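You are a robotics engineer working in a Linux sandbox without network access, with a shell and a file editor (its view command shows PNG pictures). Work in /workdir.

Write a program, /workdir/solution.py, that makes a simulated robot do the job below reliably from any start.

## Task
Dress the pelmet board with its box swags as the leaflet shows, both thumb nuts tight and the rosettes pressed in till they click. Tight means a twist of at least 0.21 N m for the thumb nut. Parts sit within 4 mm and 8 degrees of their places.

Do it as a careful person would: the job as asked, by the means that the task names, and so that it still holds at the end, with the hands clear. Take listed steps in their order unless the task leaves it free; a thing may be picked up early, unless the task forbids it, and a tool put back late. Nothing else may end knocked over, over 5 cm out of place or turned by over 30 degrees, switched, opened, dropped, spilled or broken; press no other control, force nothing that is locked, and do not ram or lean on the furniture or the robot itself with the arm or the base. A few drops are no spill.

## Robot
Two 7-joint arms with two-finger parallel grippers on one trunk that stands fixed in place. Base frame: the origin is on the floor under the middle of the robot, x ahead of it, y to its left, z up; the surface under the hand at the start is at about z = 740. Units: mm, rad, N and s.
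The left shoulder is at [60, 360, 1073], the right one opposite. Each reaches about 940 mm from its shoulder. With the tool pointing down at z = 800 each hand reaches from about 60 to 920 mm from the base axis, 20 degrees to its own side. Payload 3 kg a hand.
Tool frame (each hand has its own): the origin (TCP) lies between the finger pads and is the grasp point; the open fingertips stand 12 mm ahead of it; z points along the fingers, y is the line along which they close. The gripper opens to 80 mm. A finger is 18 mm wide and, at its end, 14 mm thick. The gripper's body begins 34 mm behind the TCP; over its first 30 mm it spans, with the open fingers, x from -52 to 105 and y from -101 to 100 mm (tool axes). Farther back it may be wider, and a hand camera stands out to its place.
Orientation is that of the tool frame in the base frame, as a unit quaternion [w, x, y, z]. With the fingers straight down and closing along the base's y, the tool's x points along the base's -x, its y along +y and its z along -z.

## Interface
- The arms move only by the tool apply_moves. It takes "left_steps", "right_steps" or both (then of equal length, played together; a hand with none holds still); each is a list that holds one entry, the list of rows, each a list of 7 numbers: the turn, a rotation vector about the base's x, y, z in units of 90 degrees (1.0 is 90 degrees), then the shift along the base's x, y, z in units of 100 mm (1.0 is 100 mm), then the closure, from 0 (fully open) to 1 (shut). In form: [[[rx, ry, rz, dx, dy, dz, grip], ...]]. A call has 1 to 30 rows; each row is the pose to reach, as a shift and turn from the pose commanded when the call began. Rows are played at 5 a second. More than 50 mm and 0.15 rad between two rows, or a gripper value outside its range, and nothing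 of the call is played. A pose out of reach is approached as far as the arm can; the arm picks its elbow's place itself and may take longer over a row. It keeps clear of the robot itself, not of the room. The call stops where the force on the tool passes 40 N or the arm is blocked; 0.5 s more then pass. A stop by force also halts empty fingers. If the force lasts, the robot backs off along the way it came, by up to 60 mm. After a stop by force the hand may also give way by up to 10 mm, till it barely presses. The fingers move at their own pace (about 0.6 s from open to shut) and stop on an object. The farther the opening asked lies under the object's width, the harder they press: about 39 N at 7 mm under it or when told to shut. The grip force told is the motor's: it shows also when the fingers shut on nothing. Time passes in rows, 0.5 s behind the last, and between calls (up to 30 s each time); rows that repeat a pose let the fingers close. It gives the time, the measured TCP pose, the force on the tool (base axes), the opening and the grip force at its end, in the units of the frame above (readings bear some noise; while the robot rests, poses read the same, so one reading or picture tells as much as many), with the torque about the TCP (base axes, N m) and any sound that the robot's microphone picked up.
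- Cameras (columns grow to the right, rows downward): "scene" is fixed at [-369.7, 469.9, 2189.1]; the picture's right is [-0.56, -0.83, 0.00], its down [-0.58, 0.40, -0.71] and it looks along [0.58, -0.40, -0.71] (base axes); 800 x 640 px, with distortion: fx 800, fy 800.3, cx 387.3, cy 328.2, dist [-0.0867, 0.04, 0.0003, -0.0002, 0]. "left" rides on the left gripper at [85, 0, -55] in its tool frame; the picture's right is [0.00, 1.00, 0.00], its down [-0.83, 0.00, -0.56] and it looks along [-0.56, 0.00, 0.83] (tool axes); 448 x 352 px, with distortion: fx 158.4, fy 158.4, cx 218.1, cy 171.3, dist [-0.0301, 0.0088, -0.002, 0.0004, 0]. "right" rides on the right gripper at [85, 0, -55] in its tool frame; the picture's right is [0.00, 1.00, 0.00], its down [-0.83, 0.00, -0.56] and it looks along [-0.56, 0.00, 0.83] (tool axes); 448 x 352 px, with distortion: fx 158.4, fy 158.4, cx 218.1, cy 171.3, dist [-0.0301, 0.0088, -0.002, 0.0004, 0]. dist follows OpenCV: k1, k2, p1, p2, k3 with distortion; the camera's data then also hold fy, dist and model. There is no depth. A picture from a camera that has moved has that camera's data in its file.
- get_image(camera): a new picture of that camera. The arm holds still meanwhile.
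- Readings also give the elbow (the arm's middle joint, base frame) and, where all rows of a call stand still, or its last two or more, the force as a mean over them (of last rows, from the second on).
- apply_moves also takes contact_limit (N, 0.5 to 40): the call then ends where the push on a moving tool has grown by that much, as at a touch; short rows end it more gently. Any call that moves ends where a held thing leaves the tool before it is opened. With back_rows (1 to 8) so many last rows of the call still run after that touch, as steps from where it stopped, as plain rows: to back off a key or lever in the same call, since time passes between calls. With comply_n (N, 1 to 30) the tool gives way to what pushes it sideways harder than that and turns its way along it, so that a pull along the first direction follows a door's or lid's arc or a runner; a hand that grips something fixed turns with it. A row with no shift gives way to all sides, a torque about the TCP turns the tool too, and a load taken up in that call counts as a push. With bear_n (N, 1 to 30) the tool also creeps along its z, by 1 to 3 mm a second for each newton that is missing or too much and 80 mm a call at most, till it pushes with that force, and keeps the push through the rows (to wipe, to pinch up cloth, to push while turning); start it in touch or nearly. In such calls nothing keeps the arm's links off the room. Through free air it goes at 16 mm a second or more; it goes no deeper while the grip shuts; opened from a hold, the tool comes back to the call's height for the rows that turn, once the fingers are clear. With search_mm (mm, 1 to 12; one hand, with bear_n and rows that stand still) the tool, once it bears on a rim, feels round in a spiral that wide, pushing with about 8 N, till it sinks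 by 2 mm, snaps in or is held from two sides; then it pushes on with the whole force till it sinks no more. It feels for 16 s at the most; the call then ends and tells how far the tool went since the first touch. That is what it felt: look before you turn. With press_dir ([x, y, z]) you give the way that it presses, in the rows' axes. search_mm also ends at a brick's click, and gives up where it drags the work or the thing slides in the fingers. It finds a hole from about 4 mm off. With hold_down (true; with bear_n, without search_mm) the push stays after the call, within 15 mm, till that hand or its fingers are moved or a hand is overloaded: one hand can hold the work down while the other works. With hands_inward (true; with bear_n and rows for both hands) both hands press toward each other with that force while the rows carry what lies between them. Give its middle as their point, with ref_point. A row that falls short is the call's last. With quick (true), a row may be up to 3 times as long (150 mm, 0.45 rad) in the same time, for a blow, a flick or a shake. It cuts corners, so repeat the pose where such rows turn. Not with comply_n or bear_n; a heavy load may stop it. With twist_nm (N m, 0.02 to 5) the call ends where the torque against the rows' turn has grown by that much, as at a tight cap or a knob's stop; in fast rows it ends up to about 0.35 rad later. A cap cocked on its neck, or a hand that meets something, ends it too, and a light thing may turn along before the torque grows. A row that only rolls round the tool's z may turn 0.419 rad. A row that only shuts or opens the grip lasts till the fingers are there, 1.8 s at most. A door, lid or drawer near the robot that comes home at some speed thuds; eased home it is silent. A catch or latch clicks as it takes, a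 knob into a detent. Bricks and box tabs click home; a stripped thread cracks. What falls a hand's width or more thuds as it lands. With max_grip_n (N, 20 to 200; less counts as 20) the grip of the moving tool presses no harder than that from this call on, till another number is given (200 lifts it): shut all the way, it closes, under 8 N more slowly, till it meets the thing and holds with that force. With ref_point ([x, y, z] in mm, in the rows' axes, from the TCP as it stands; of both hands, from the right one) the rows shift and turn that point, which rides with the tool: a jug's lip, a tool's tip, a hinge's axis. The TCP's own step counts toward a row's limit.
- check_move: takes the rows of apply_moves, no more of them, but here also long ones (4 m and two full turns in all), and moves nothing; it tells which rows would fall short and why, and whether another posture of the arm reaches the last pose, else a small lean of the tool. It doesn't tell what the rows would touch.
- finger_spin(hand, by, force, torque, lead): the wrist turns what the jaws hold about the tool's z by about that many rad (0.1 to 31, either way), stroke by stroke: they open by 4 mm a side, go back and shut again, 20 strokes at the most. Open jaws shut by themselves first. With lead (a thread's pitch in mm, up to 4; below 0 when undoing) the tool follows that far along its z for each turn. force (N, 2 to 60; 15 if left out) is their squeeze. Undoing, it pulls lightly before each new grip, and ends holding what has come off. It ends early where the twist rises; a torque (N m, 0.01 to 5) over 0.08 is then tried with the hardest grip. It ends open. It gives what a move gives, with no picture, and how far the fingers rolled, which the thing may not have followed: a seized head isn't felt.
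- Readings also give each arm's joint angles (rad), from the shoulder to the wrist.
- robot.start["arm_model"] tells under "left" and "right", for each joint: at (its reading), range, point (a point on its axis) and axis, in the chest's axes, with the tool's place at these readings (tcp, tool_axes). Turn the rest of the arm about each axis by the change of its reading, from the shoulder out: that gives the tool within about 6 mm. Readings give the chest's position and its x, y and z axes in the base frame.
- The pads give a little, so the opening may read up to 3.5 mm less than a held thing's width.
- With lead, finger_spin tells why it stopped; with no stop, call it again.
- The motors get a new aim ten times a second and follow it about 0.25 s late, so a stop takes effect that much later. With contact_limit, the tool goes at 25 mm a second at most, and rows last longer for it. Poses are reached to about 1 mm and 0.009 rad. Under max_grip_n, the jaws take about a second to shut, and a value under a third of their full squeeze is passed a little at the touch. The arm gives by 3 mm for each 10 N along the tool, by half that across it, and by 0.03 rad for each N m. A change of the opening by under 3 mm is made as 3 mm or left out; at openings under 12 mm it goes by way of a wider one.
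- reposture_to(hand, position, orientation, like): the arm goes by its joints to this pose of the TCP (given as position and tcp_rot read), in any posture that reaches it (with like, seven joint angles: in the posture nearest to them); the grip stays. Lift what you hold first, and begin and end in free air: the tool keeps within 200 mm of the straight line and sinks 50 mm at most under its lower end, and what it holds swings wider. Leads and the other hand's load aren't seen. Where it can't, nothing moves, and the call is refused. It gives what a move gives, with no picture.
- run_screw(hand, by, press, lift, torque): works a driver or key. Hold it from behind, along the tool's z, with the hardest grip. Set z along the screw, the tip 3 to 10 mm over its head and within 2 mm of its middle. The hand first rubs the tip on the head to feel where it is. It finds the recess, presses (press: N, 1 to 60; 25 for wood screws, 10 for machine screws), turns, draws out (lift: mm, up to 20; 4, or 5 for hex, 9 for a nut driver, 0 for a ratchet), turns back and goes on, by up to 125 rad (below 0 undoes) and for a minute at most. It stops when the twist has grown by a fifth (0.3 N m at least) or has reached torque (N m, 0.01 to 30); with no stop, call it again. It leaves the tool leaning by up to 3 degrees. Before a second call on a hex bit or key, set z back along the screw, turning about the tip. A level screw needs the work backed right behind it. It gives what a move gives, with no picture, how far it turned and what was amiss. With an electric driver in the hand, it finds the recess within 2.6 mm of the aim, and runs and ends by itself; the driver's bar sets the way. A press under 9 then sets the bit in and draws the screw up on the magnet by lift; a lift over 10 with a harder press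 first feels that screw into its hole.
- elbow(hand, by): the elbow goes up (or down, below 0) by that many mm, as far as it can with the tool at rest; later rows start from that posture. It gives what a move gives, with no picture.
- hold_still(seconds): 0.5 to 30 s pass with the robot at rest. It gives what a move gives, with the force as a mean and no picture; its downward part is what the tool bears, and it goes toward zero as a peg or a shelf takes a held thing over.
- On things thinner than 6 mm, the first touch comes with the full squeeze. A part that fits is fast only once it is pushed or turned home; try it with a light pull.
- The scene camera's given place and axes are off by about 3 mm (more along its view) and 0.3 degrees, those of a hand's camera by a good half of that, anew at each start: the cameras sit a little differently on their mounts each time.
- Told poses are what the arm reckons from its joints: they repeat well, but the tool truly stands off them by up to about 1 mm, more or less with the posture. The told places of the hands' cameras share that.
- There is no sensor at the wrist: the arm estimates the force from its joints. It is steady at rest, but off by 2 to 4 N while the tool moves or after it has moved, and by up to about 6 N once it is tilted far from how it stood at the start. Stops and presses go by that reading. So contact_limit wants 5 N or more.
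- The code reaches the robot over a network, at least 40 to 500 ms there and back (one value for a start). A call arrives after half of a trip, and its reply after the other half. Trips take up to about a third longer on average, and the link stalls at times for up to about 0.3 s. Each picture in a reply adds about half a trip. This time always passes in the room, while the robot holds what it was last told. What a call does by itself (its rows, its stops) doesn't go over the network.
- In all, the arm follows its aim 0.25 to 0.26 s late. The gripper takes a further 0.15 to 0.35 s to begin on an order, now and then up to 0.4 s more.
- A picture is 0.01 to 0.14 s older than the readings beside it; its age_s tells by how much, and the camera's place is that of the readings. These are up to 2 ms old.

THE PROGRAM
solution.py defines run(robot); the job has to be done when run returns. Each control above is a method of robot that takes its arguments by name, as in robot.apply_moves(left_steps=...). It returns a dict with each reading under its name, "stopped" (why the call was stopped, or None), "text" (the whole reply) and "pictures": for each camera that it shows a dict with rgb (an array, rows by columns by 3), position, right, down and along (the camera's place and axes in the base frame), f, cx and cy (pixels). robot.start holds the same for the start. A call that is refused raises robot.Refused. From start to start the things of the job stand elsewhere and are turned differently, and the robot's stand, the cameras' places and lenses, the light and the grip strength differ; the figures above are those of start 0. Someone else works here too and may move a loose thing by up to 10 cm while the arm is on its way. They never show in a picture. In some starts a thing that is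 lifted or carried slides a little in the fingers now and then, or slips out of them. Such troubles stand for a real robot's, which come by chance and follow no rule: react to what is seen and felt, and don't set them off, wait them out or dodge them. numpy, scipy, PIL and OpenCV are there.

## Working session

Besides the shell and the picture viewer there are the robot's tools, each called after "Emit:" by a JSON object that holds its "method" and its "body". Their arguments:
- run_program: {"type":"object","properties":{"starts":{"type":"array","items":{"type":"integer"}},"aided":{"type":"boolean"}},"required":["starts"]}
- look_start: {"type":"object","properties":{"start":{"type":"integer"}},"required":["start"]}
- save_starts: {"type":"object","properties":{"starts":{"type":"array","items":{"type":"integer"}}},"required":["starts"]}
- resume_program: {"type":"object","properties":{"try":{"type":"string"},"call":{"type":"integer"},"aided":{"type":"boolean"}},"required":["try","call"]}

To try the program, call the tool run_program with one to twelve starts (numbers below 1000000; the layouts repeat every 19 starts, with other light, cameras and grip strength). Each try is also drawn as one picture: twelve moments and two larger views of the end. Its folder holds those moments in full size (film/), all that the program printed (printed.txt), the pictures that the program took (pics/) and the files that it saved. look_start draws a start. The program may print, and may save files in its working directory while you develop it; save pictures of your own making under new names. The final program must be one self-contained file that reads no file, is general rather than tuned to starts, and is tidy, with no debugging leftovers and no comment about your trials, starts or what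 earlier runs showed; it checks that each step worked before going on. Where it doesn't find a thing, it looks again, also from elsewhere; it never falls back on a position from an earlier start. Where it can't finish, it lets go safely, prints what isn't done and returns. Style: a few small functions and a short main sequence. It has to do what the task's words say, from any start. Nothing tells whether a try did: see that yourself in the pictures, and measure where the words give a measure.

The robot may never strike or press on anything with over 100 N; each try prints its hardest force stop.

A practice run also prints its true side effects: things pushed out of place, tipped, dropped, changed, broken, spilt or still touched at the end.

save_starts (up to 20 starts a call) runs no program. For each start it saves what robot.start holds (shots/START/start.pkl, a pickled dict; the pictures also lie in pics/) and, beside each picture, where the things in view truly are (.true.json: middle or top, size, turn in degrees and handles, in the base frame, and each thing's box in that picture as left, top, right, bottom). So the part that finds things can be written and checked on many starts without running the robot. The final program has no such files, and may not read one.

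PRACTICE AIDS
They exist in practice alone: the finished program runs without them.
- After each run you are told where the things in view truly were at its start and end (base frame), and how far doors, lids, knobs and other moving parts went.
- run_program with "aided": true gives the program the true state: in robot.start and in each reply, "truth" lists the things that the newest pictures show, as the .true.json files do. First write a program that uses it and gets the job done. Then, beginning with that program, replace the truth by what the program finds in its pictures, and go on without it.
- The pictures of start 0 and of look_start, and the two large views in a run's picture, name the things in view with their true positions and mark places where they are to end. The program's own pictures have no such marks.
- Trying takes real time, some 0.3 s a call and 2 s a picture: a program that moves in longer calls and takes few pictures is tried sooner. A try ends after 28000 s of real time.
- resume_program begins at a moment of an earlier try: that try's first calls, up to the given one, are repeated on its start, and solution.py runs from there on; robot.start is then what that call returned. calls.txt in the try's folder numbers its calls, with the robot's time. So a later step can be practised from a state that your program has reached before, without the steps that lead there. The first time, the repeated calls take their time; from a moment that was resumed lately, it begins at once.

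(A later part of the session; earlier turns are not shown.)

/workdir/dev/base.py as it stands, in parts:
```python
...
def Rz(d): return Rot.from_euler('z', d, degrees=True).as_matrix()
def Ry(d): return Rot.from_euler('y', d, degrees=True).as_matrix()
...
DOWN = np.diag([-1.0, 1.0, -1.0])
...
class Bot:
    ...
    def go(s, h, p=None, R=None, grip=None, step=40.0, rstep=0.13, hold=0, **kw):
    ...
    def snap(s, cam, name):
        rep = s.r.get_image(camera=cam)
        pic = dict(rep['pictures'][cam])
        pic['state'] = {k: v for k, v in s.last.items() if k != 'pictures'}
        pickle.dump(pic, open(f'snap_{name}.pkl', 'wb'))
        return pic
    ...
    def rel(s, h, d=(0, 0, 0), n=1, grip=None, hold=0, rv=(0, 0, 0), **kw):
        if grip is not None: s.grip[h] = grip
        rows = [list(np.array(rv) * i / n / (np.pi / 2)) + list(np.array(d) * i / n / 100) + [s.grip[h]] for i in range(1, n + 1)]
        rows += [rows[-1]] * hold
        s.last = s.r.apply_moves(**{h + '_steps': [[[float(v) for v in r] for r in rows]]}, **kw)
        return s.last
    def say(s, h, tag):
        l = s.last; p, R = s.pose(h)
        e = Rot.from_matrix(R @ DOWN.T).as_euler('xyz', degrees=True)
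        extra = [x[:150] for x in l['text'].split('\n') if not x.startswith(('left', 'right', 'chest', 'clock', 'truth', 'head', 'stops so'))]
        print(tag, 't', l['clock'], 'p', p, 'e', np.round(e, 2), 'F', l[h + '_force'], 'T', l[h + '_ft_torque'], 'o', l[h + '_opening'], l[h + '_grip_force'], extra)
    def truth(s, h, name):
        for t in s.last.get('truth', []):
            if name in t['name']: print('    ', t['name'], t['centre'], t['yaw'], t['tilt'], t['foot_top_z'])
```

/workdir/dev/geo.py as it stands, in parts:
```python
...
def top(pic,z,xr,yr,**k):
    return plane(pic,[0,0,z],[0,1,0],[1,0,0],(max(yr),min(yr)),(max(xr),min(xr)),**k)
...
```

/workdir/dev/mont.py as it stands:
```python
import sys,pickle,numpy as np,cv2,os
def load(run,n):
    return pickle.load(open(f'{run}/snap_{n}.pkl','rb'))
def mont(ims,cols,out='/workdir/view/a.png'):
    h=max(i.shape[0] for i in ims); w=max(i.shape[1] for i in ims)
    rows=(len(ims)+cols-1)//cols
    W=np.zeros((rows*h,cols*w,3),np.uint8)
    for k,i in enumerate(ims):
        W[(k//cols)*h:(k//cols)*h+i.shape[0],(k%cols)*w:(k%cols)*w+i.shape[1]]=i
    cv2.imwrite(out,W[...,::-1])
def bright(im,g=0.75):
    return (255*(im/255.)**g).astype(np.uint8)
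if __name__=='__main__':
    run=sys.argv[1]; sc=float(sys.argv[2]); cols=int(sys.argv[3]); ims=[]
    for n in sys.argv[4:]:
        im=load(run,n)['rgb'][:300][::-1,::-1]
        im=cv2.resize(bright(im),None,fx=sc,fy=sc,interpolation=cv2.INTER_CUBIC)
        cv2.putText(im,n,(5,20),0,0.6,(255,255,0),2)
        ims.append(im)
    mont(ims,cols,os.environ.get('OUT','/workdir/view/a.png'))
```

View /workdir/view/a.png

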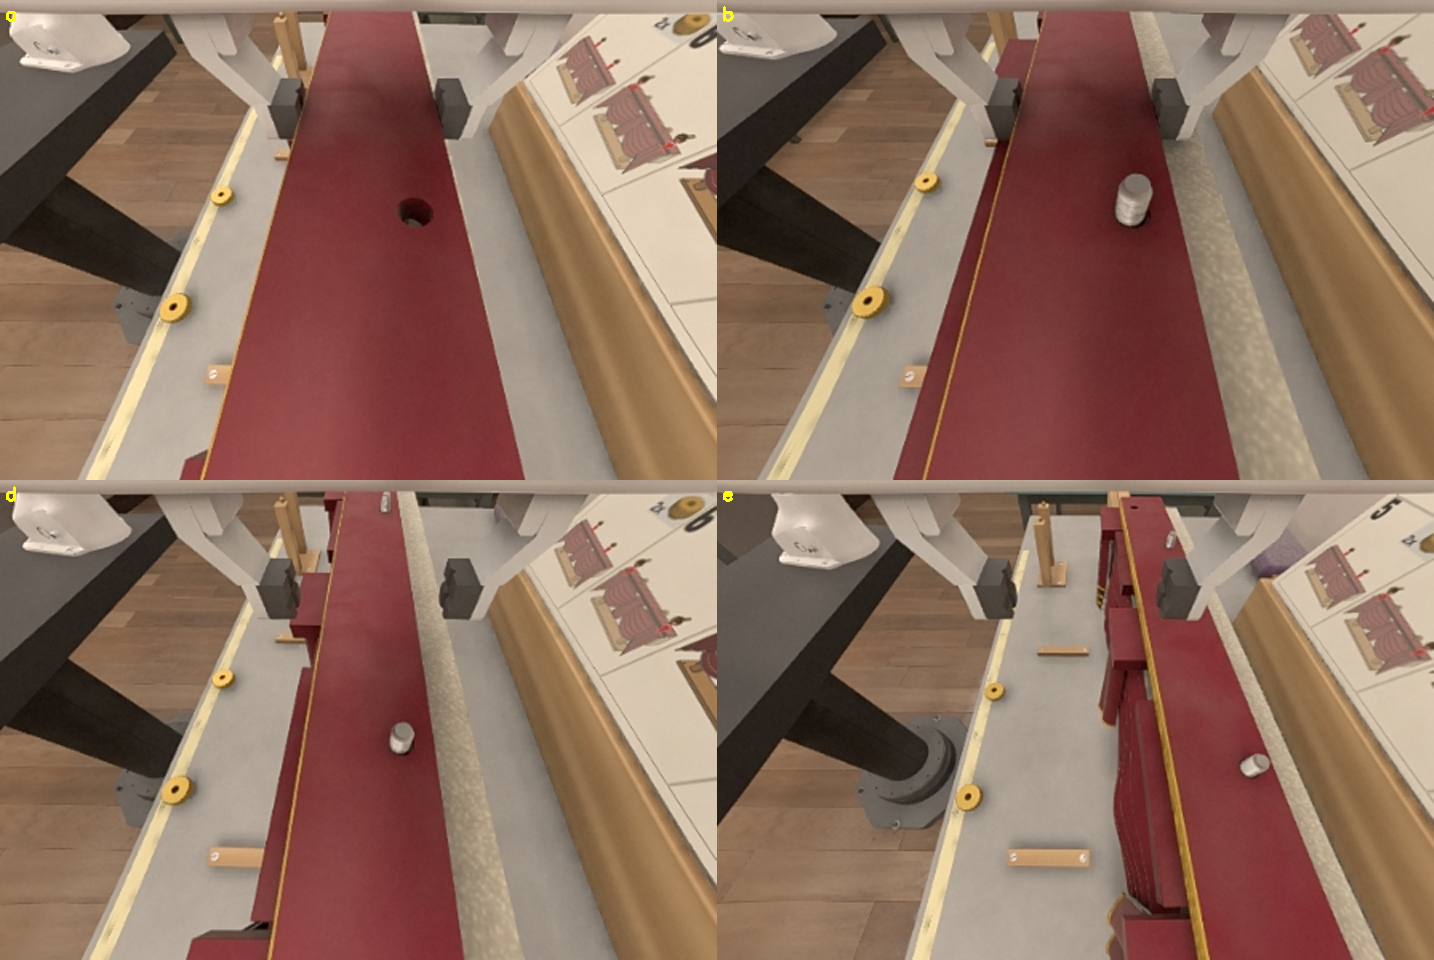

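View /workdir/runs/013_start9/film.png

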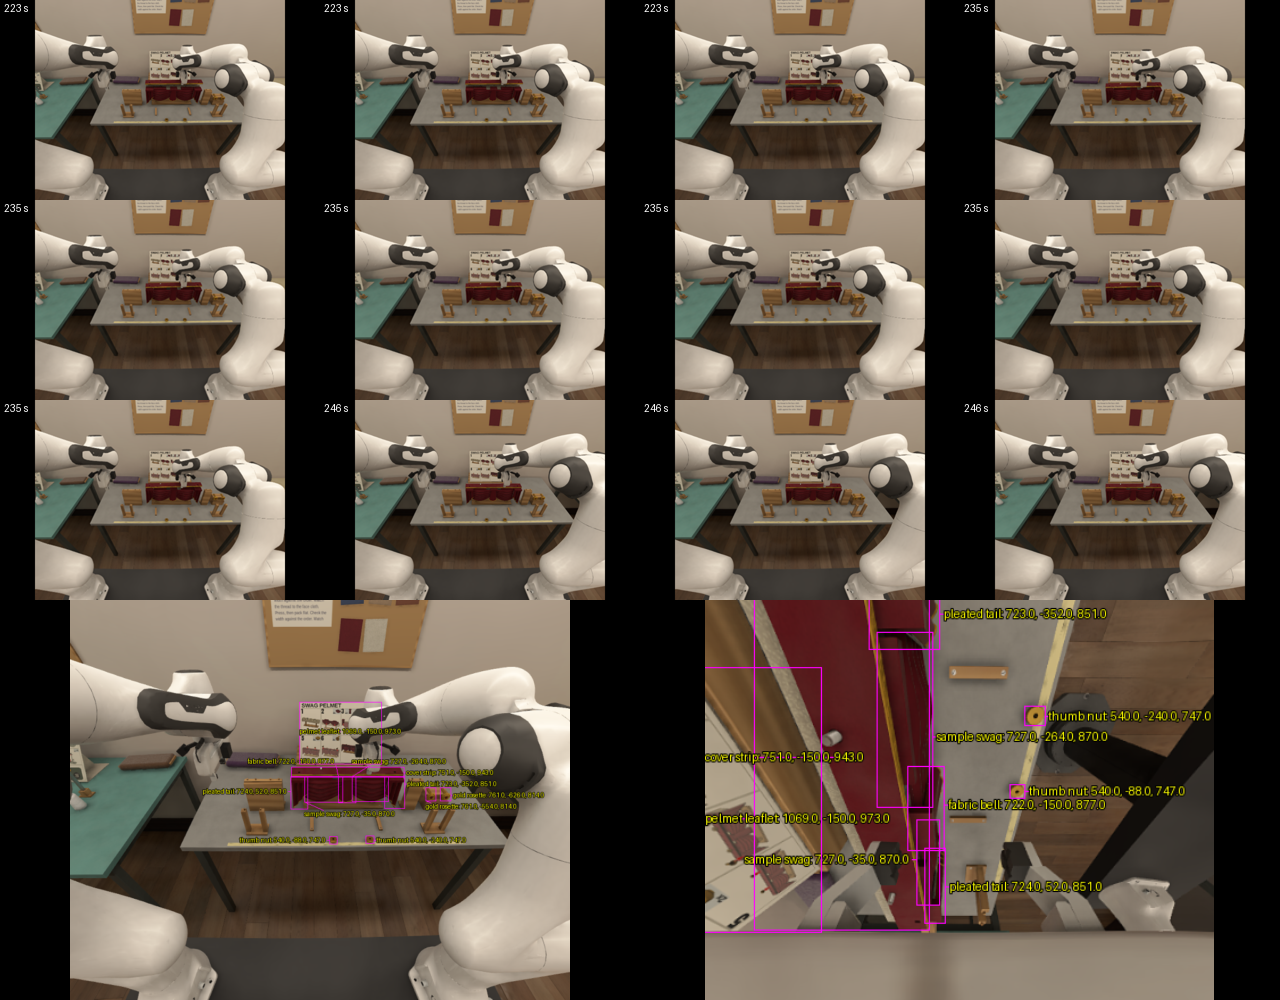

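```bash
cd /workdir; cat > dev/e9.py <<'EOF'
def run(robot):
    b = Bot(robot); h = 'right'; RR = Rz(90) @ DOWN
    b.grip['right'] = 0.25
    b.go(h, [540, -240, 950], DOWN, grip=0.4)
    b.go(h, [540, -240, 790], DOWN); b.snap(h, 'n_over')
    b.go(h, [540, -240, 756], DOWN, step=8); b.say(h, 'down')
    b.rel(h, grip=1); b.say(h, 'shut'); b.snap(h, 'n_shut')
    b.go(h, [540, -240, 1010], DOWN); b.snap(h, 'n_up'); b.truth(h, 'nut')
    b.go(h, [730, -260, 1000], DOWN); b.snap(h, 'n_front'); b.truth(h, 'nut')
    b.go(h, [764.5, -260, 988], DOWN, step=10); b.snap(h, 'n_above'); b.say(h, 'above'); b.truth(h, 'nut')
    for i in range(8):
        b.rel(h, [0, 0, -3], n=3, hold=2, contact_limit=6); b.say(h, 'sink')
        if b.last['stopped'] or b.last['right_force'][2] > 4: break
    b.snap(h, 'n_on'); b.truth(h, 'nut'); print(b.last['text'])
EOF
cat dev/base.py dev/e9.py > solution.py
```

```text
(no output)
```

Emit:
{"method": "resume_program", "body": {"try": "runs/013_start9", "call": 181, "aided": true}}

```text
start 9: the program ran to its end; ended at 270 s after 19 calls; force stops 0; side effects: pm nut1 is still touched; picture: runs/014_start9/film.png
truly, at the start (base frame, mm): sample swag middle [587.0, 235.0, 815.0], turned -90.0 degrees; sample swag middle [587.0, -535.0, 815.0], turned -90.0 degrees; pleated tail middle [733.0, 160.0, 832.0], turned -90.0 degrees; pleated tail middle [733.0, -460.0, 832.0], turned -90.0 degrees; fabric bell middle [732.0, 260.0, 858.0], turned -90.0 degrees; cover strip middle [685.0, -147.0, 756.0], turned -89.0 degrees; thumb nut middle [598.0, -89.0, 747.0], turned -63.0 degrees; gold rosette middle [761.0, -554.0, 814.0], turned -90.0 degrees; thumb nut middle [617.0, -241.0, 747.0], turned -79.0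 degrees; gold rosette middle [761.0, -626.0, 814.0], turned -90.0 degrees
truly, at the end (base frame, mm): sample swag middle [727.0, -35.0, 870.0], turned -90.0 degrees; sample swag middle [727.0, -264.0, 870.0], turned -90.0 degrees; pleated tail middle [724.0, 52.0, 851.0], turned -90.0 degrees; pleated tail middle [723.0, -352.0, 851.0], turned -89.0 degrees; fabric bell middle [722.0, -150.0, 877.0], turned -90.0 degrees; cover strip middle [751.0, -150.0, 943.0], turned -90.0 degrees; thumb nut middle [540.0, -88.0, 747.0], turned -69.0 degrees; gold rosette middle [761.0, -554.0, 814.0], turned -90.0 degrees; thumb nut middle [764.0, -260.0, 964.0], turned -74.0 degrees; gold rosette middle [761.0, -626.0, 814.0], turned -90.0 degrees; pelmet leaflet middle [1069.0, -150.0, 973.0], turned -90.0 degrees
down t 252.3 p [ 540.  -239.8  755.9] e [-0.    0.23 -0.11] F [-0.4, 0.5, 0.0] T [-0.05, 0.16, -0.09] o 47.7 0.0 []
shut t 254.0 p [ 540.3 -239.8  755.8] e [0.   0.23 0.  ] F [-0.8, 0.2, -0.1] T [-0.06, -0.01, -0.1] o 28.6 33.4 []
     thumb nut [540.0, -88.0, 747.0] -69.0 0 [740.0, 755.0]
     thumb nut [539.0, -240.0, 1002.0] -78.0 1 [994.0, 1010.0]
     thumb nut [540.0, -88.0, 747.0] -69.0 0 [740.0, 755.0]
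     thumb nut [730.0, -261.0, 992.0] -78.0 1 [985.0, 1000.0]
above t 259.8 p [ 764.1 -258.9  987.6] e [ 0.   -0.23  0.  ] F [-0.8, 0.4, -2.0] T [0.09, -0.25, -0.05] o 28.6 32.7 []
     thumb nut [540.0, -88.0, 747.0] -69.0 0 [740.0, 755.0]
     thumb nut [764.0, -259.0, 980.0] -78.0 1 [972.0, 987.0]
sink t 261.7 p [ 764.1 -259.1  984.6] e [ 0.   -0.11  0.  ] F [-0.1, 0.6, -1.0] T [-0.12, 0.16, -0.1] o 28.6 33.1 []
sink t 263.4 p [ 764.1 -259.1  981.8] e [ 0.   -0.11  0.  ] F [-1.5, 0.9, -0.5] T [-0.2, -0.07, -0.12] o 28.6 32.9 []
sink t 265.0 p [ 764.1 -259.   978.3] e [ 0.   -0.11  0.  ] F [-0.8, 0.7, 0.6] T [-0.06, 0.11, -0.22] o 28.6 33.3 []
sink t 266.7 p [ 764.3 -259.3  976.1] e [ 0.   -0.23  0.  ] F [-1.0, -0.9, 3.6] T [0.0, -0.1, 0.0] o 28.6 33.0 []
sink t 268.3 p [ 764.3 -259.9  972.3] e [ 0.   -0.11 -0.23] F [-1.3, -1.2, 1.7] T [-0.19, -0.27, -0.12] o 27.9 33.5 []
sink t 269.9 p [ 764.3 -259.9  972.3] e [ 0.   -0.23 -0.34] F [-2.9, -1.0, 5.9] T [-0.18, -0.25, -0.16] o 27.9 32.8 []
     thumb nut [540.0, -88.0, 747.0] -69.0 0 [740.0, 755.0]
     thumb nut [764.0, -260.0, 964.0] -74.0 0 [956.0, 971.0]
clock: 269.9
left_position: [550.9, 299.1, 1100.3]
left_tcp_rot: [-0.002, 0.707, 0.707, -0.001]
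left_force: [0.7, -0.7, -1.5]
left_mean force: [0.75, -0.7, -1.38]
left_ft_torque: [0.03, -0.02, 0.0]
left_opening: 80.1
left_grip_force: 0.1
left_joint angles: [0.082, -0.176, 0.04, 2.192, 0.007, 1.131, -1.454]
left_elbow: [84.9, 355.0, 1398.7]
right_position: [764.3, -259.9, 972.3]
right_tcp_rot: [0.002, 0.003, 1.0, 0.0]
right_force: [-2.9, -1.0, 5.9]
right_mean force: [-2.85, -0.97, 5.86]
right_ft_torque: [-0.18, -0.25, -0.16]
right_opening: 27.9
right_grip_force: 32.8
right_joint angles: [0.093, 0.597, 0.061, 1.468, -0.04, 1.075, 0.168]
right_elbow: [304.0, -331.9, 1288.1]
right joints allow a turn about the tool's z of: [2.094, -4.189]
chest position: [0.0, 0.0, 1072.9]
chest axes: [[1.0, 0.0, 0.0001], [0.0, 1.0, 0.0], [-0.0001, 0.0, 1.0]]
head pan, tilt: [-0.01, 0.744]
```

```bash
cd /workdir && tail -2 runs/014_start9/calls.txt; cat > dev/e10.py <<'EOF'
def run(robot):
    b = Bot(robot); h = 'right'; RR = Rz(90) @ DOWN
    b.grip['right'] = 1
    for i in range(5):
        b.last = robot.finger_spin(hand=h, by=12.5, lead=1.25, torque=0.3, force=15)
        b.say(h, 'spin'); b.snap(h, 'spin%d' % i); b.truth(h, 'nut')
        print({k: v for k, v in b.last.items() if not k.startswith(('left', 'right', 'chest', 'truth', 'text'))})
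        print([x for x in b.last['text'].split('\n') if not x.startswith(('left', 'right', 'chest', 'truth'))])
        if b.last['stopped']: break
EOF
cat dev/base.py dev/e10.py > solution.py
```

```text
199 269.9 s apply_moves
200 270.1 s get_image
```

Emit:
{"method": "resume_program", "body": {"try": "runs/014_start9", "call": 200, "aided": true}}

```text
start 9: the program ran to its end; ended at 442 s after 8 calls; force stops 0; side effects: none; picture: runs/015_start9/film.png
truly, at the start (base frame, mm): sample swag middle [587.0, 235.0, 815.0], turned -90.0 degrees; sample swag middle [587.0, -535.0, 815.0], turned -90.0 degrees; pleated tail middle [733.0, 160.0, 832.0], turned -90.0 degrees; pleated tail middle [733.0, -460.0, 832.0], turned -90.0 degrees; fabric bell middle [732.0, 260.0, 858.0], turned -90.0 degrees; cover strip middle [685.0, -147.0, 756.0], turned -89.0 degrees; thumb nut middle [598.0, -89.0, 747.0], turned -63.0 degrees; gold rosette middle [761.0, -554.0, 814.0], turned -90.0 degrees; thumb nut middle [617.0, -241.0, 747.0], turned -79.0 degrees; gold rosette middle [761.0, -626.0, 814.0], turned -90.0 degrees
truly, at the end (base frame, mm): sample swag middle [727.0, -35.0, 870.0], turned -90.0 degrees; sample swag middle [727.0, -264.0, 870.0], turned -90.0 degrees; pleated tail middle [724.0, 52.0, 851.0], turned -90.0 degrees; pleated tail middle [723.0, -352.0, 852.0], turned -89.0 degrees; fabric bell middle [722.0, -150.0, 878.0], turned -90.0 degrees; cover strip middle [751.0, -150.0, 943.0], turned -90.0 degrees; thumb nut middle [540.0, -88.0, 747.0], turned -69.0 degrees; gold rosette middle [761.0, -554.0, 814.0], turned -90.0 degrees; thumb nut middle [764.0, -260.0, 956.0], turned -85.0 degrees; gold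 rosette middle [761.0, -626.0, 814.0], turned -90.0 degrees; pelmet leaflet middle [1069.0, -150.0, 973.0], turned -90.0 degrees
spin t 321.3 p [ 762.8 -260.   969.7] e [-0.69 -0.09  3.56] F [-0.5, -0.3, -0.5] T [0.18, -0.09, -0.03] o 43.6 0.1 ['fingers rolled: 12.497', 'strokes: 6']
     thumb nut [540.0, -88.0, 747.0] -69.0 0 [740.0, 755.0]
     thumb nut [764.0, -260.0, 962.0] -64.0 0 [954.0, 969.0]
{'stopped': None, 'clock': 321.3, 'head pan, tilt': [-0.01, 0.744], 'fingers rolled': 12.497, 'strokes': 6, 'pictures': {}}
['clock: 321.3', 'head pan, tilt: [-0.01, 0.744]', 'fingers rolled: 12.497', 'strokes: 6']
spin t 374.2 p [ 763.1 -260.1  967.3] e [-1.42 -0.6   7.35] F [0.5, -0.3, 1.2] T [0.08, 0.14, -0.24] o 42.5 0.0 ['fingers rolled: 12.497', 'strokes: 6']
     thumb nut [540.0, -88.0, 747.0] -69.0 0 [740.0, 755.0]
     thumb nut [764.0, -260.0, 959.0] -60.0 0 [952.0, 967.0]
{'stopped': None, 'clock': 374.2, 'head pan, tilt': [-0.01, 0.744], 'fingers rolled': 12.497, 'strokes': 6, 'pictures': {}}
['clock: 374.2', 'head pan, tilt: [-0.01, 0.744]', 'fingers rolled: 12.497', 'strokes: 6']
spin t 427.2 p [ 763.6 -259.8  965.4] e [-1.52 -0.33 10.1 ] F [-1.5, 0.1, 1.6] T [-0.01, -0.06, -0.04] o 42.5 0.2 ['fingers rolled: 12.497', 'strokes: 6']
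     thumb nut [540.0, -88.0, 747.0] -69.0 0 [740.0, 755.0]
     thumb nut [764.0, -260.0, 957.0] -57.0 0 [949.0, 964.0]
{'stopped': None, 'clock': 427.2, 'head pan, tilt': [-0.01, 0.744], 'fingers rolled': 12.497, 'strokes': 6, 'pictures': {}}
['clock: 427.2', 'head pan, tilt: [-0.01, 0.744]', 'fingers rolled: 12.497', 'strokes: 6']
spin t 441.3 p [ 763.5 -259.8  965.1] e [ -0.9   -0.95 -17.48] F [1.7, 0.9, -0.7] T [0.01, 0.06, -0.12] o 42.5 0.0 ['fingers rolled: 0.367', 'strokes: 2', 'stopped: the twist at the wrist rose to the torque asked for']
     thumb nut [540.0, -88.0, 747.0] -69.0 0 [740.0, 755.0]
     thumb nut [764.0, -260.0, 956.0] -85.0 0 [949.0, 964.0]
{'stopped': 'the twist at the wrist rose to the torque asked for', 'clock': 441.3, 'head pan, tilt': [-0.01, 0.744], 'fingers rolled': 0.367, 'strokes': 2, 'pictures': {}}
['clock: 441.3', 'head pan, tilt: [-0.01, 0.744]', 'fingers rolled: 0.367', 'strokes: 2', 'stopped: the twist at the wrist rose to the torque asked for']
```

```bash
cd /workdir && tail -2 runs/015_start9/calls.txt; cat > dev/e11.py <<'EOF'
def run(robot):
    b = Bot(robot); h = 'right'; RR = Rz(90) @ DOWN
    b.grip['right'] = 0.47
    b.go(h, [764.3, -260, 965], Rz(30) @ DOWN); b.say(h, 'centred')
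    b.rel(h, grip=1, hold=3); b.say(h, 'shut')
    for i in range(24):
        b.rel(h, rv=(0, 0, -0.06), n=2, hold=4); b.say(h, 'turn')
        if i % 2: 
            b.snap(h, 't'); b.truth(h, 'nut')
        if b.last['stopped']: break
EOF
cat dev/base.py dev/e11.py > solution.py
```

```text
207 441.3 s finger_spin
208 441.4 s get_image
```

Emit:
{"method": "resume_program", "body": {"try": "runs/015_start9", "call": 208, "aided": true}}

```text
start 9: the program ran to its end; ended at 492 s after 38 calls; force stops 0; side effects: pm nut1 is still touched; picture: runs/016_start9/film.png
truly, at the start (base frame, mm): sample swag middle [587.0, 235.0, 815.0], turned -90.0 degrees; sample swag middle [587.0, -535.0, 815.0], turned -90.0 degrees; pleated tail middle [733.0, 160.0, 832.0], turned -90.0 degrees; pleated tail middle [733.0, -460.0, 832.0], turned -90.0 degrees; fabric bell middle [732.0, 260.0, 858.0], turned -90.0 degrees; cover strip middle [685.0, -147.0, 756.0], turned -89.0 degrees; thumb nut middle [598.0, -89.0, 747.0], turned -63.0 degrees; gold rosette middle [761.0, -554.0, 814.0], turned -90.0 degrees; thumb nut middle [617.0, -241.0, 747.0], turned -79.0 degrees; gold rosette middle [761.0, -626.0, 814.0], turned -90.0 degrees
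truly, at the end (base frame, mm): sample swag middle [727.0, -35.0, 870.0], turned -90.0 degrees; sample swag middle [727.0, -264.0, 870.0], turned -90.0 degrees; pleated tail middle [724.0, 52.0, 851.0], turned -90.0 degrees; pleated tail middle [723.0, -352.0, 852.0], turned -89.0 degrees; fabric bell middle [722.0, -150.0, 878.0], turned -90.0 degrees; cover strip middle [751.0, -150.0, 943.0], turned -90.0 degrees; thumb nut middle [540.0, -88.0, 747.0], turned -69.0 degrees; gold rosette middle [761.0, -554.0, 814.0], turned -90.0 degrees; thumb nut middle [764.0, -260.0, 956.0], turned -94.0 degrees; gold rosette middle [761.0, -626.0, 814.0], turned -90.0 degrees; pelmet leaflet middle [1069.0, -150.0, 973.0], turned -90.0 degrees
260.5  965.1] e [ 0.02 -0.34 -7.8 ] F [1.6, -2.5, 0.5] T [-0.17, 0.06, -0.25] o 29.0 32.7 []
turn t 468.5 p [ 764.3 -260.6  965.1] e [ -0.13   0.1  -11.48] F [-1.5, -2.6, 0.9] T [-0.05, -0.13, 0.09] o 28.8 32.8 []
     thumb nut [540.0, -88.0, 747.0] -69.0 0 [740.0, 755.0]
     thumb nut [764.0, -260.0, 956.0] -93.0 0 [949.0, 964.0]
turn t 470.6 p [ 764.3 -260.6  965.1] e [ -0.13   0.1  -14.93] F [0.0, -2.5, 0.1] T [0.02, 0.02, -0.14] o 28.6 33.6 []
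turn t 472.4 p [ 764.2 -260.6  965.1] e [ -0.13   0.09 -18.53] F [-1.7, -2.9, 1.7] T [-0.15, -0.03, -0.21] o 27.9 32.7 []
     thumb nut [540.0, -88.0, 747.0] -69.0 0 [740.0, 755.0]
     thumb nut [764.0, -260.0, 956.0] -92.0 0 [949.0, 964.0]
turn t 474.4 p [ 764.1 -260.6  965.1] e [ -0.04   0.23 -22.15] F [-1.5, -4.7, 0.1] T [0.1, -0.03, -0.13] o 27.5 33.3 []
turn t 476.3 p [ 763.9 -260.6  965.1] e [ -0.14   0.09 -24.82] F [-0.8, -4.7, 0.3] T [0.11, 0.13, 0.04] o 27.3 33.4 []
     thumb nut [540.0, -88.0, 747.0] -69.0 0 [740.0, 755.0]
     thumb nut [764.0, -260.0, 956.0] -92.0 0 [949.0, 964.0]
turn t 478.3 p [ 763.9 -260.3  965.1] e [ -0.25   0.06 -28.02] F [-0.7, -4.6, 1.1] T [0.11, 0.2, 0.14] o 27.5 32.9 []
turn t 480.2 p [ 763.5 -260.1  965.1] e [ -0.25   0.05 -31.43] F [-3.8, -4.5, 1.6] T [0.28, -0.32, 0.35] o 27.9 32.9 []
     thumb nut [540.0, -88.0, 747.0] -69.0 0 [740.0, 755.0]
     thumb nut [764.0, -260.0, 956.0] -93.0 0 [949.0, 964.0]
turn t 482.2 p [ 763.8 -260.3  965. ] e [ -0.36   0.01 -35.06] F [-0.6, -5.3, 1.3] T [0.13, -0.08, 0.29] o 28.4 33.0 []
turn t 484.1 p [ 763.7 -260.2  965. ] e [ -0.4    0.1  -38.17] F [-6.0, -4.1, 2.3] T [0.17, -0.16, 0.15] o 28.6 32.6 []
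     thumb nut [540.0, -88.0, 747.0] -69.0 0 [740.0, 755.0]
     thumb nut [764.0, -260.0, 956.0] -94.0 0 [949.0, 964.0]
turn t 486.1 p [ 763.7 -260.3  965. ] e [ -0.11  -0.04 -41.84] F [-2.9, -5.2, 0.8] T [0.22, 0.01, 0.18] o 29.0 32.6 []
turn t 487.9 p [ 763.4 -260.1  964.9] e [ -0.21  -0.09 -45.39] F [-0.8, -3.5, 1.2] T [0.2, -0.1, 0.01] o 29.0 33.1 []
     thumb nut [540.0, -88.0, 747.0] -69.0 0 [740.0, 755.0]
     thumb nut [764.0, -260.0, 956.0] -94.0 0 [949.0, 964.0]
turn t 489.9 p [ 763.9 -260.6  964.9] e [ -0.21  -0.1  -49.03] F [-1.7, -2.7, -0.6] T [-0.12, -0.12, 0.02] o 29.3 32.9 []
turn t 491.8 p [ 763.8 -260.5  964.9] e [ -0.31  -0.15 -52.72] F [-2.7, -3.3, -0.1] T [-0.11, 0.09, -0.03] o 29.0 33.0 []
     thumb nut [540.0, -88.0, 747.0] -69.0 0 [740.0, 755.0]
     thumb nut [764.0, -260.0, 956.0] -94.0 0 [949.0, 964.0]
```

```bash
cd /workdir && cut -c1-190 runs/016_start9/printed.txt | grep -v 540.0
```

```text
centred t 443.5 p [ 764.3 -259.5  965.1] e [-0.17 -0.19 30.02] F [-2.6, -2.1, -0.3] T [0.22, -0.05, -0.17] o 42.5 0.2 []
shut t 445.4 p [ 764.2 -259.7  965.2] e [-0.06 -0.22 29.55] F [-3.5, -1.5, 0.3] T [0.31, 0.11, -0.34] o 27.3 33.1 []
turn t 447.2 p [ 764.2 -259.7  965.2] e [-0.05 -0.22 26.93] F [-0.1, -1.5, 1.1] T [0.4, 0.11, 0.29] o 27.3 33.1 []
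turn t 449.1 p [ 764.3 -259.7  965.1] e [-0.05 -0.22 23.65] F [1.8, -1.0, 0.9] T [-0.16, 0.13, 0.03] o 27.3 33.3 []
     thumb nut [764.0, -260.0, 956.0] -87.0 0 [949.0, 964.0]
turn t 451.1 p [ 764.3 -259.8  965.1] e [-0.04 -0.23 20.39] F [0.0, 1.1, -1.0] T [-0.1, -0.07, 0.36] o 27.3 32.6 []
turn t 453.0 p [ 764.3 -259.8  965.1] e [-0.03 -0.23 16.68] F [0.9, 0.1, 0.3] T [-0.16, -0.01, 0.47] o 27.7 33.5 []
     thumb nut [764.0, -260.0, 956.0] -91.0 0 [949.0, 964.0]
turn t 455.0 p [ 764.3 -259.9  965.1] e [-0.03 -0.23 13.44] F [-0.9, 0.4, -1.0] T [-0.29, -0.02, 0.26] o 28.2 32.9 []
turn t 456.8 p [ 764.4 -259.9  965.1] e [-0.02 -0.23  9.64] F [0.3, -1.8, 0.1] T [0.06, 0.12, 0.41] o 28.6 33.2 []
     thumb nut [764.0, -260.0, 956.0] -92.0 0 [949.0, 964.0]
turn t 458.9 p [ 764.4 -259.9  965.1] e [-0.01 -0.23  6.42] F [0.0, 0.7, 0.0] T [0.03, -0.05, 0.17] o 28.8 33.1 []
turn t 460.7 p [ 764.4 -260.   965. ] e [-0.01 -0.23  2.86] F [0.2, -0.8, 0.7] T [0.16, -0.04, 0.14] o 29.0 33.0 []
     thumb nut [764.0, -260.0, 956.0] -92.0 0 [949.0, 964.0]
turn t 462.8 p [ 764.4 -260.   965. ] e [ 0.   -0.23 -0.57] F [-2.5, -2.8, 0.9] T [0.29, -0.33, 0.07] o 29.3 33.1 []
turn t 464.6 p [ 764.3 -260.4  965.1] e [ 0.01 -0.23 -4.24] F [-1.0, -3.4, 0.6] T [0.03, -0.19, -0.15] o 29.3 32.6 []
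     thumb nut [764.0, -260.0, 956.0] -93.0 0 [949.0, 964.0]
turn t 466.7 p [ 764.2 -260.5  965.1] e [ 0.02 -0.34 -7.8 ] F [1.6, -2.5, 0.5] T [-0.17, 0.06, -0.25] o 29.0 32.7 []
turn t 468.5 p [ 764.3 -260.6  965.1] e [ -0.13   0.1  -11.48] F [-1.5, -2.6, 0.9] T [-0.05, -0.13, 0.09] o 28.8 32.8 []
     thumb nut [764.0, -260.0, 956.0] -93.0 0 [949.0, 964.0]
turn t 470.6 p [ 764.3 -260.6  965.1] e [ -0.13   0.1  -14.93] F [0.0, -2.5, 0.1] T [0.02, 0.02, -0.14] o 28.6 33.6 []
turn t 472.4 p [ 764.2 -260.6  965.1] e [ -0.13   0.09 -18.53] F [-1.7, -2.9, 1.7] T [-0.15, -0.03, -0.21] o 27.9 32.7 []
     thumb nut [764.0, -260.0, 956.0] -92.0 0 [949.0, 964.0]
turn t 474.4 p [ 764.1 -260.6  965.1] e [ -0.04   0.23 -22.15] F [-1.5, -4.7, 0.1] T [0.1, -0.03, -0.13] o 27.5 33.3 []
turn t 476.3 p [ 763.9 -260.6  965.1] e [ -0.14   0.09 -24.82] F [-0.8, -4.7, 0.3] T [0.11, 0.13, 0.04] o 27.3 33.4 []
     thumb nut [764.0, -260.0, 956.0] -92.0 0 [949.0, 964.0]
turn t 478.3 p [ 763.9 -260.3  965.1] e [ -0.25   0.06 -28.02] F [-0.7, -4.6, 1.1] T [0.11, 0.2, 0.14] o 27.5 32.9 []
turn t 480.2 p [ 763.5 -260.1  965.1] e [ -0.25   0.05 -31.43] F [-3.8, -4.5, 1.6] T [0.28, -0.32, 0.35] o 27.9 32.9 []
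     thumb nut [764.0, -260.0, 956.0] -93.0 0 [949.0, 964.0]
turn t 482.2 p [ 763.8 -260.3  965. ] e [ -0.36   0.01 -35.06] F [-0.6, -5.3, 1.3] T [0.13, -0.08, 0.29] o 28.4 33.0 []
turn t 484.1 p [ 763.7 -260.2  965. ] e [ -0.4    0.1  -38.17] F [-6.0, -4.1, 2.3] T [0.17, -0.16, 0.15] o 28.6 32.6 []
     thumb nut [764.0, -260.0, 956.0] -94.0 0 [949.0, 964.0]
turn t 486.1 p [ 763.7 -260.3  965. ] e [ -0.11  -0.04 -41.84] F [-2.9, -5.2, 0.8] T [0.22, 0.01, 0.18] o 29.0 32.6 []
turn t 487.9 p [ 763.4 -260.1  964.9] e [ -0.21  -0.09 -45.39] F [-0.8, -3.5, 1.2] T [0.2, -0.1, 0.01] o 29.0 33.1 []
     thumb nut [764.0, -260.0, 956.0] -94.0 0 [949.0, 964.0]
turn t 489.9 p [ 763.9 -260.6  964.9] e [ -0.21  -0.1  -49.03] F [-1.7, -2.7, -0.6] T [-0.12, -0.12, 0.02] o 29.3 32.9 []
turn t 491.8 p [ 763.8 -260.5  964.9] e [ -0.31  -0.15 -52.72] F [-2.7, -3.3, -0.1] T [-0.11, 0.09, -0.03] o 29.0 33.0 []
     thumb nut [764.0, -260.0, 956.0] -94.0 0 [949.0, 964.0]
```

```bash
cd /workdir
cat > dev/e12.py <<'EOF'
def run(robot):
    b = Bot(robot); h = 'right'; RR = Rz(90) @ DOWN
    b.grip['right'] = 0.47
    b.rel(h, [0, 0, 60], n=2)
    b.go(h, [650, -500, 1000], DOWN, grip=0)
    b.go(h, [765, -554, 900], DOWN); b.snap(h, 'r_top0')
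    b.go(h, [765, -554, 860], DOWN); b.snap(h, 'r_top1')
    b.go(h, [765, -554, 900], DOWN)
    b.go(h, [765, -590, 900], RR); b.snap(h, 'r_top2')
    b.go(h, [765, -626, 870], RR); b.snap(h, 'r_top3')
    b.go(h, [765, -626, 900], RR)
    b.go(h, [765, -626, 900], Rz(90) @ Ry(25) @ DOWN); b.snap(h, 'r_top4')
    b.go(h, [765, -626, 850], Rz(90) @ Ry(25) @ DOWN); b.snap(h, 'r_top5')
    b.go(h, [765, -626, 920], Rz(90) @ Ry(25) @ DOWN)
    b.go(h, [700, -590, 920], DOWN)
    b.go(h, [720, -590, 870], DOWN); b.snap(h, 'r_front')
EOF
cat dev/base.py dev/e12.py > solution.py; python3 dev/mont.py runs/003_start0 2.2 1 leaf1
```

```text
(no output)
```

Emit:
{"method": "resume_program", "body": {"try": "runs/015_start9", "call": 208, "aided": true}}

```text
start 9: the program ran to its end; ended at 463 s after 20 calls; force stops 3, the hardest at 59 N; side effects: none; picture: runs/017_start9/film.png
truly, at the start (base frame, mm): sample swag middle [587.0, 235.0, 815.0], turned -90.0 degrees; sample swag middle [587.0, -535.0, 815.0], turned -90.0 degrees; pleated tail middle [733.0, 160.0, 832.0], turned -90.0 degrees; pleated tail middle [733.0, -460.0, 832.0], turned -90.0 degrees; fabric bell middle [732.0, 260.0, 858.0], turned -90.0 degrees; cover strip middle [685.0, -147.0, 756.0], turned -89.0 degrees; thumb nut middle [598.0, -89.0, 747.0], turned -63.0 degrees; gold rosette middle [761.0, -554.0, 814.0], turned -90.0 degrees; thumb nut middle [617.0, -241.0, 747.0], turned -79.0 degrees; gold rosette middle [761.0, -626.0, 814.0], turned -90.0 degrees
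truly, at the end (base frame, mm): sample swag middle [727.0, -35.0, 870.0], turned -90.0 degrees; sample swag middle [727.0, -264.0, 870.0], turned -90.0 degrees; pleated tail middle [724.0, 52.0, 851.0], turned -90.0 degrees; pleated tail middle [723.0, -352.0, 852.0], turned -89.0 degrees; fabric bell middle [722.0, -150.0, 878.0], turned -90.0 degrees; cover strip middle [751.0, -150.0, 943.0], turned -90.0 degrees; thumb nut middle [540.0, -88.0, 747.0], turned -69.0 degrees; gold rosette middle [761.0, -554.0, 814.0], turned -90.0 degrees; thumb nut middle [764.0, -260.0, 956.0], turned -85.0 degrees; gold rosette middle [761.0, -626.0, 814.0], turned -90.0 degrees
STOPPED stopped in row 5 (right hand): the force on the tool passed its limit at 59 N (the readings are from after the stop); the commanded pose is now the measured one
STOPPED stopped in row 2 (right hand): the force on the tool passed its limit at 48 N (the readings are from after the stop); the commanded pose is now the measured one
STOPPED stopped in row 1 (right hand): the force on the tool passed its limit at 42 N (the readings are from after the stop); the commanded pose is now the measured one
```

View /workdir/view/a.png

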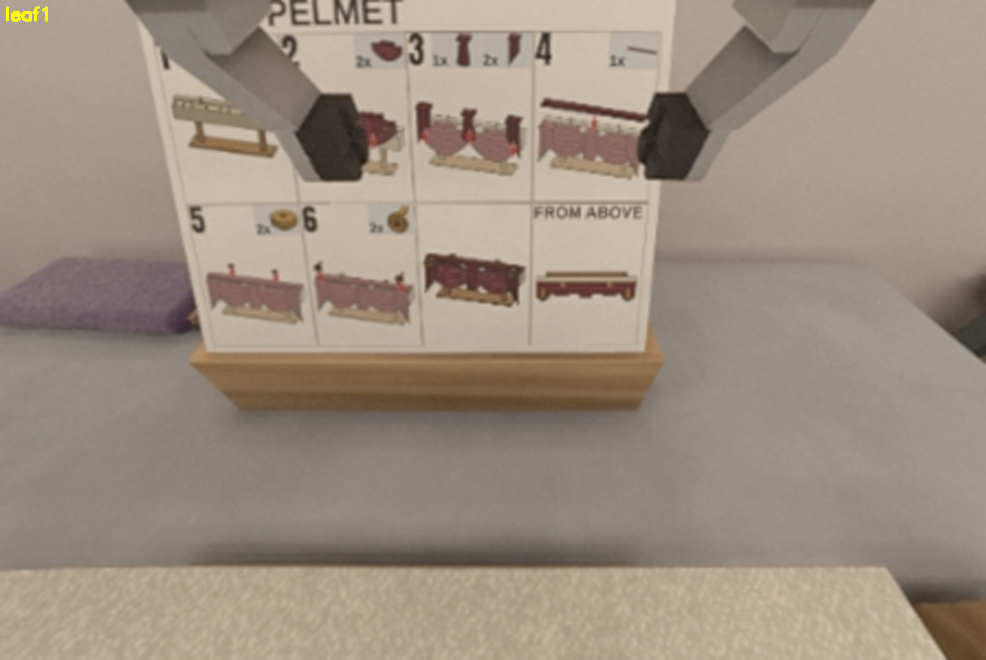

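```bash
cd /workdir && python3 dev/mont.py runs/017_start9 1.6 2 r_top0 r_top1 r_top2 r_top3 r_top4 r_top5 r_front; python3 -c "
import sys; sys.path.insert(0,'dev')
from mont import *
for n in 'r_top0 r_top1 r_top2 r_top3 r_top4 r_top5 r_front'.split():
    s=load('runs/017_start9',n)['state']; print(n,s['right_position'],s['right_tcp_rot'],s['stopped'])
"; cat runs/017_start9/calls.txt | tail -22
```

```text
r_top0 [745.4, -543.8, 917.4] [-0.003, -0.002, 1.0, 0.003] stopped in row 5 (right hand): the force on the tool passed its limit at 59 N (the readings are from after the stop); the commanded pose is now the measured one
r_top1 [747.1, -545.2, 916.5] [-0.002, -0.011, 1.0, 0.013] stopped in row 2 (right hand): the force on the tool passed its limit at 48 N (the readings are from after the stop); the commanded pose is now the measured one
r_top2 [765.6, -590.0, 899.3] [0.003, -0.707, 0.707, 0.0] None
r_top3 [764.4, -626.4, 870.0] [-0.001, -0.707, 0.708, -0.003] None
r_top4 [764.6, -626.0, 901.3] [0.153, 0.691, -0.69, 0.153] None
r_top5 [765.9, -625.7, 849.8] [-0.154, -0.688, 0.692, -0.152] None
r_front [719.8, -590.7, 870.6] [-0.002, 0.0, 1.0, 0.002] None
207 441.3 s finger_spin
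208 441.4 s get_image
209 442.5 s apply_moves
210 444.6 s apply_moves
211 446.3 s apply_moves
212 446.4 s get_image
213 447.5 s apply_moves
214 447.6 s get_image
215 448.6 s apply_moves
216 451.7 s apply_moves
217 451.8 s get_image
218 452.9 s apply_moves
219 453.0 s get_image
220 453.9 s apply_moves
221 455.4 s apply_moves
222 455.6 s get_image
223 456.9 s apply_moves
224 457.0 s get_image
225 458.3 s apply_moves
226 461.6 s apply_moves
227 462.6 s apply_moves
228 462.8 s get_image
```

View /workdir/view/a.png

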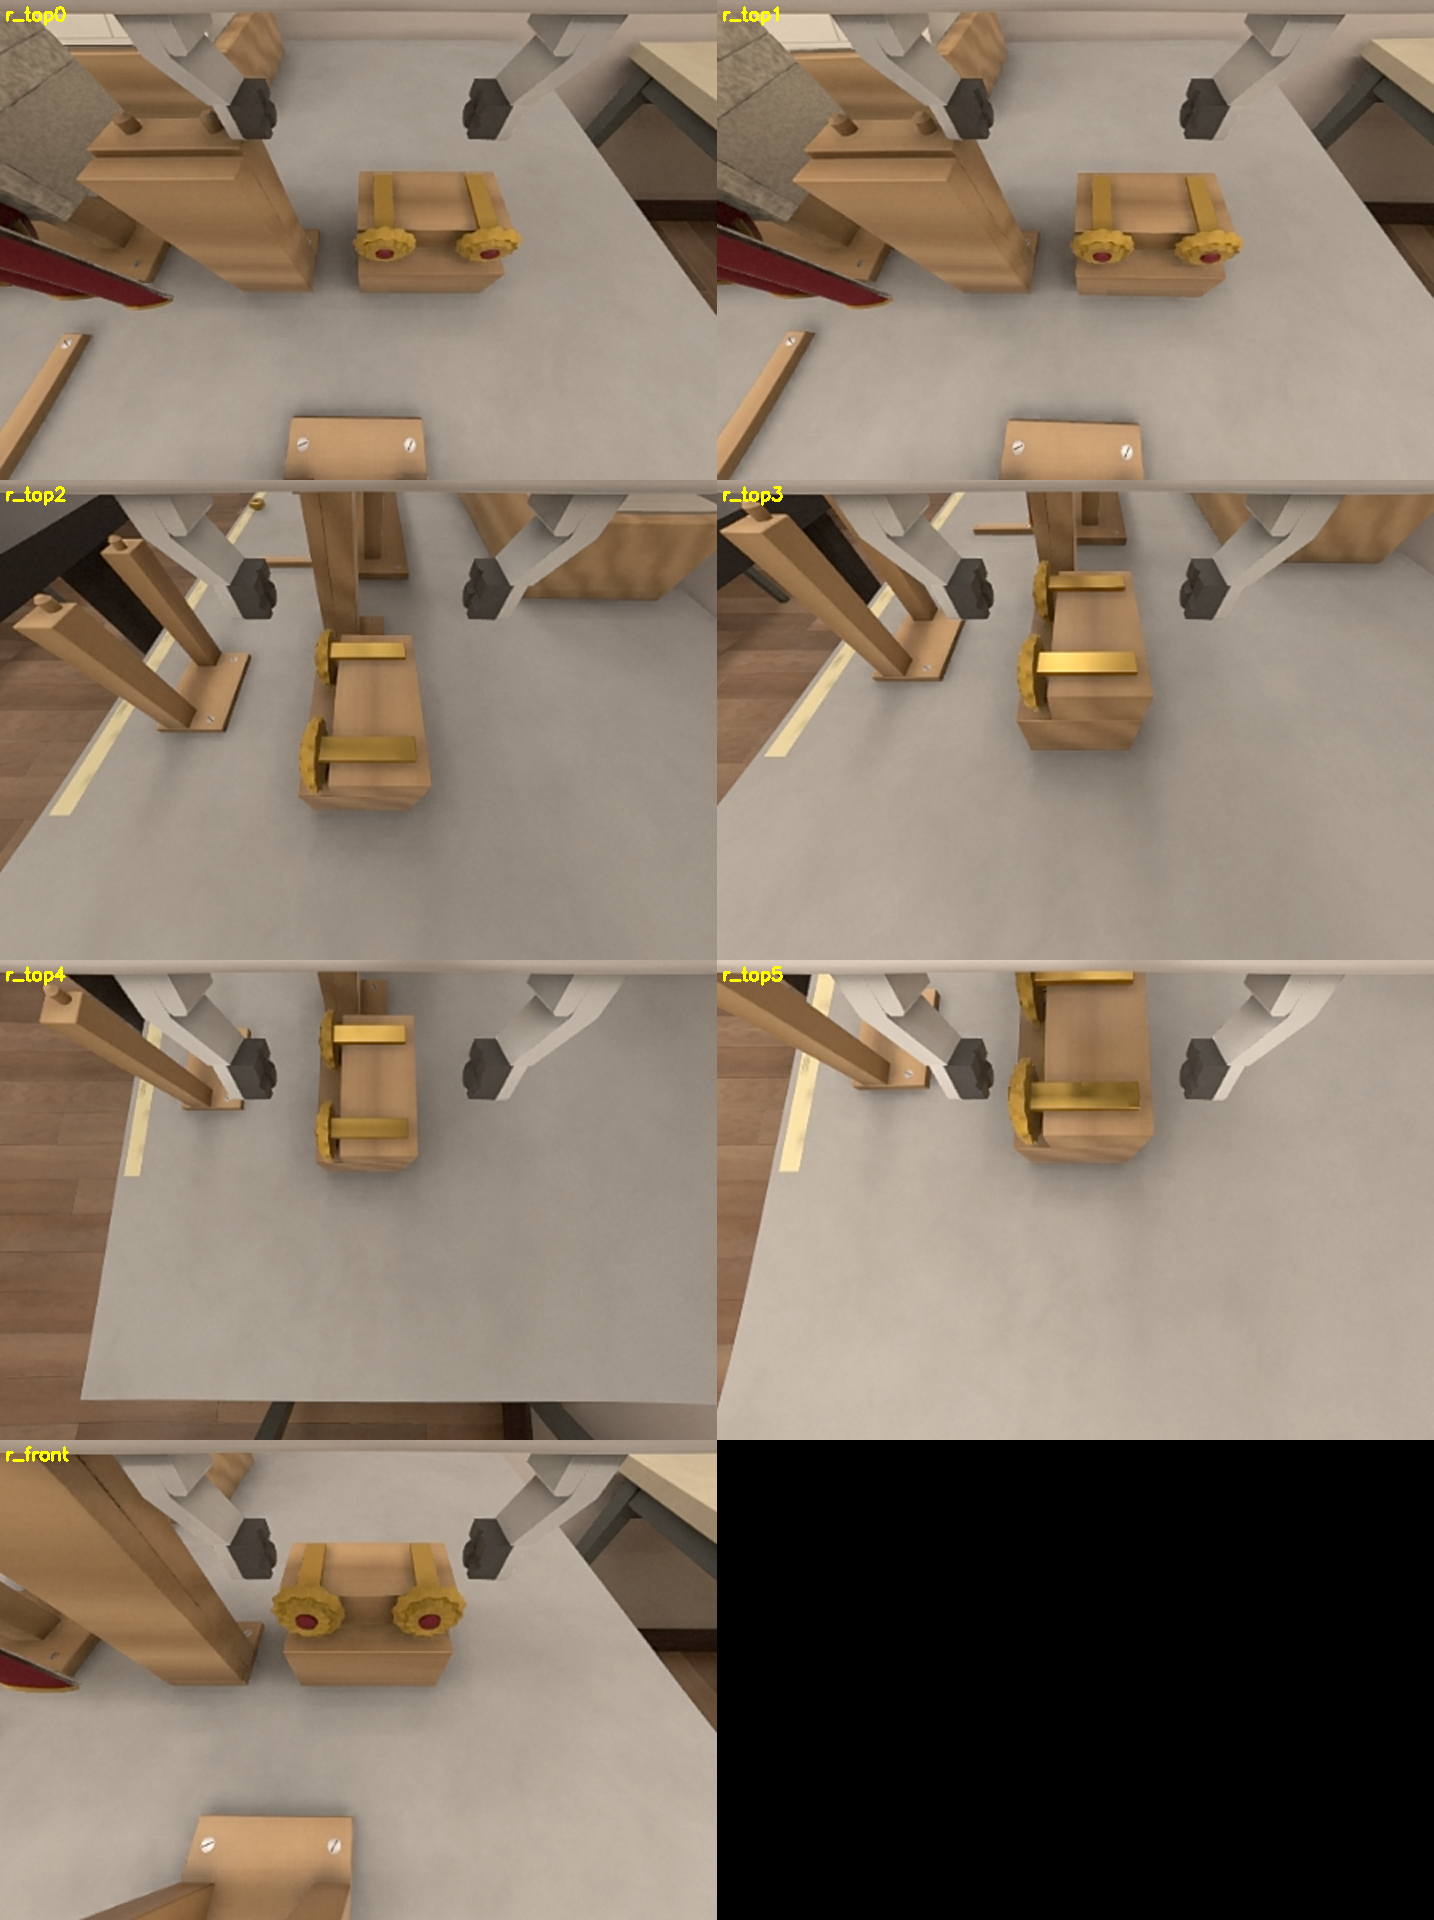

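```bash
cd /workdir && cat > dev/m3.py <<'EOF'
import sys; sys.path.insert(0,'dev')
from geo import *
r='runs/017_start9'
ims=[]
for z in (828,):
  for n in ('r_top2','r_top3','r_top4','r_top5','r_front','r_top0'):
    ims.append(top(load(r,n),z,(720,810),(-590,-660),s=7,lab=n))
mont(ims,3)
EOF
python3 dev/m3.py
```

```text
(no output)
```

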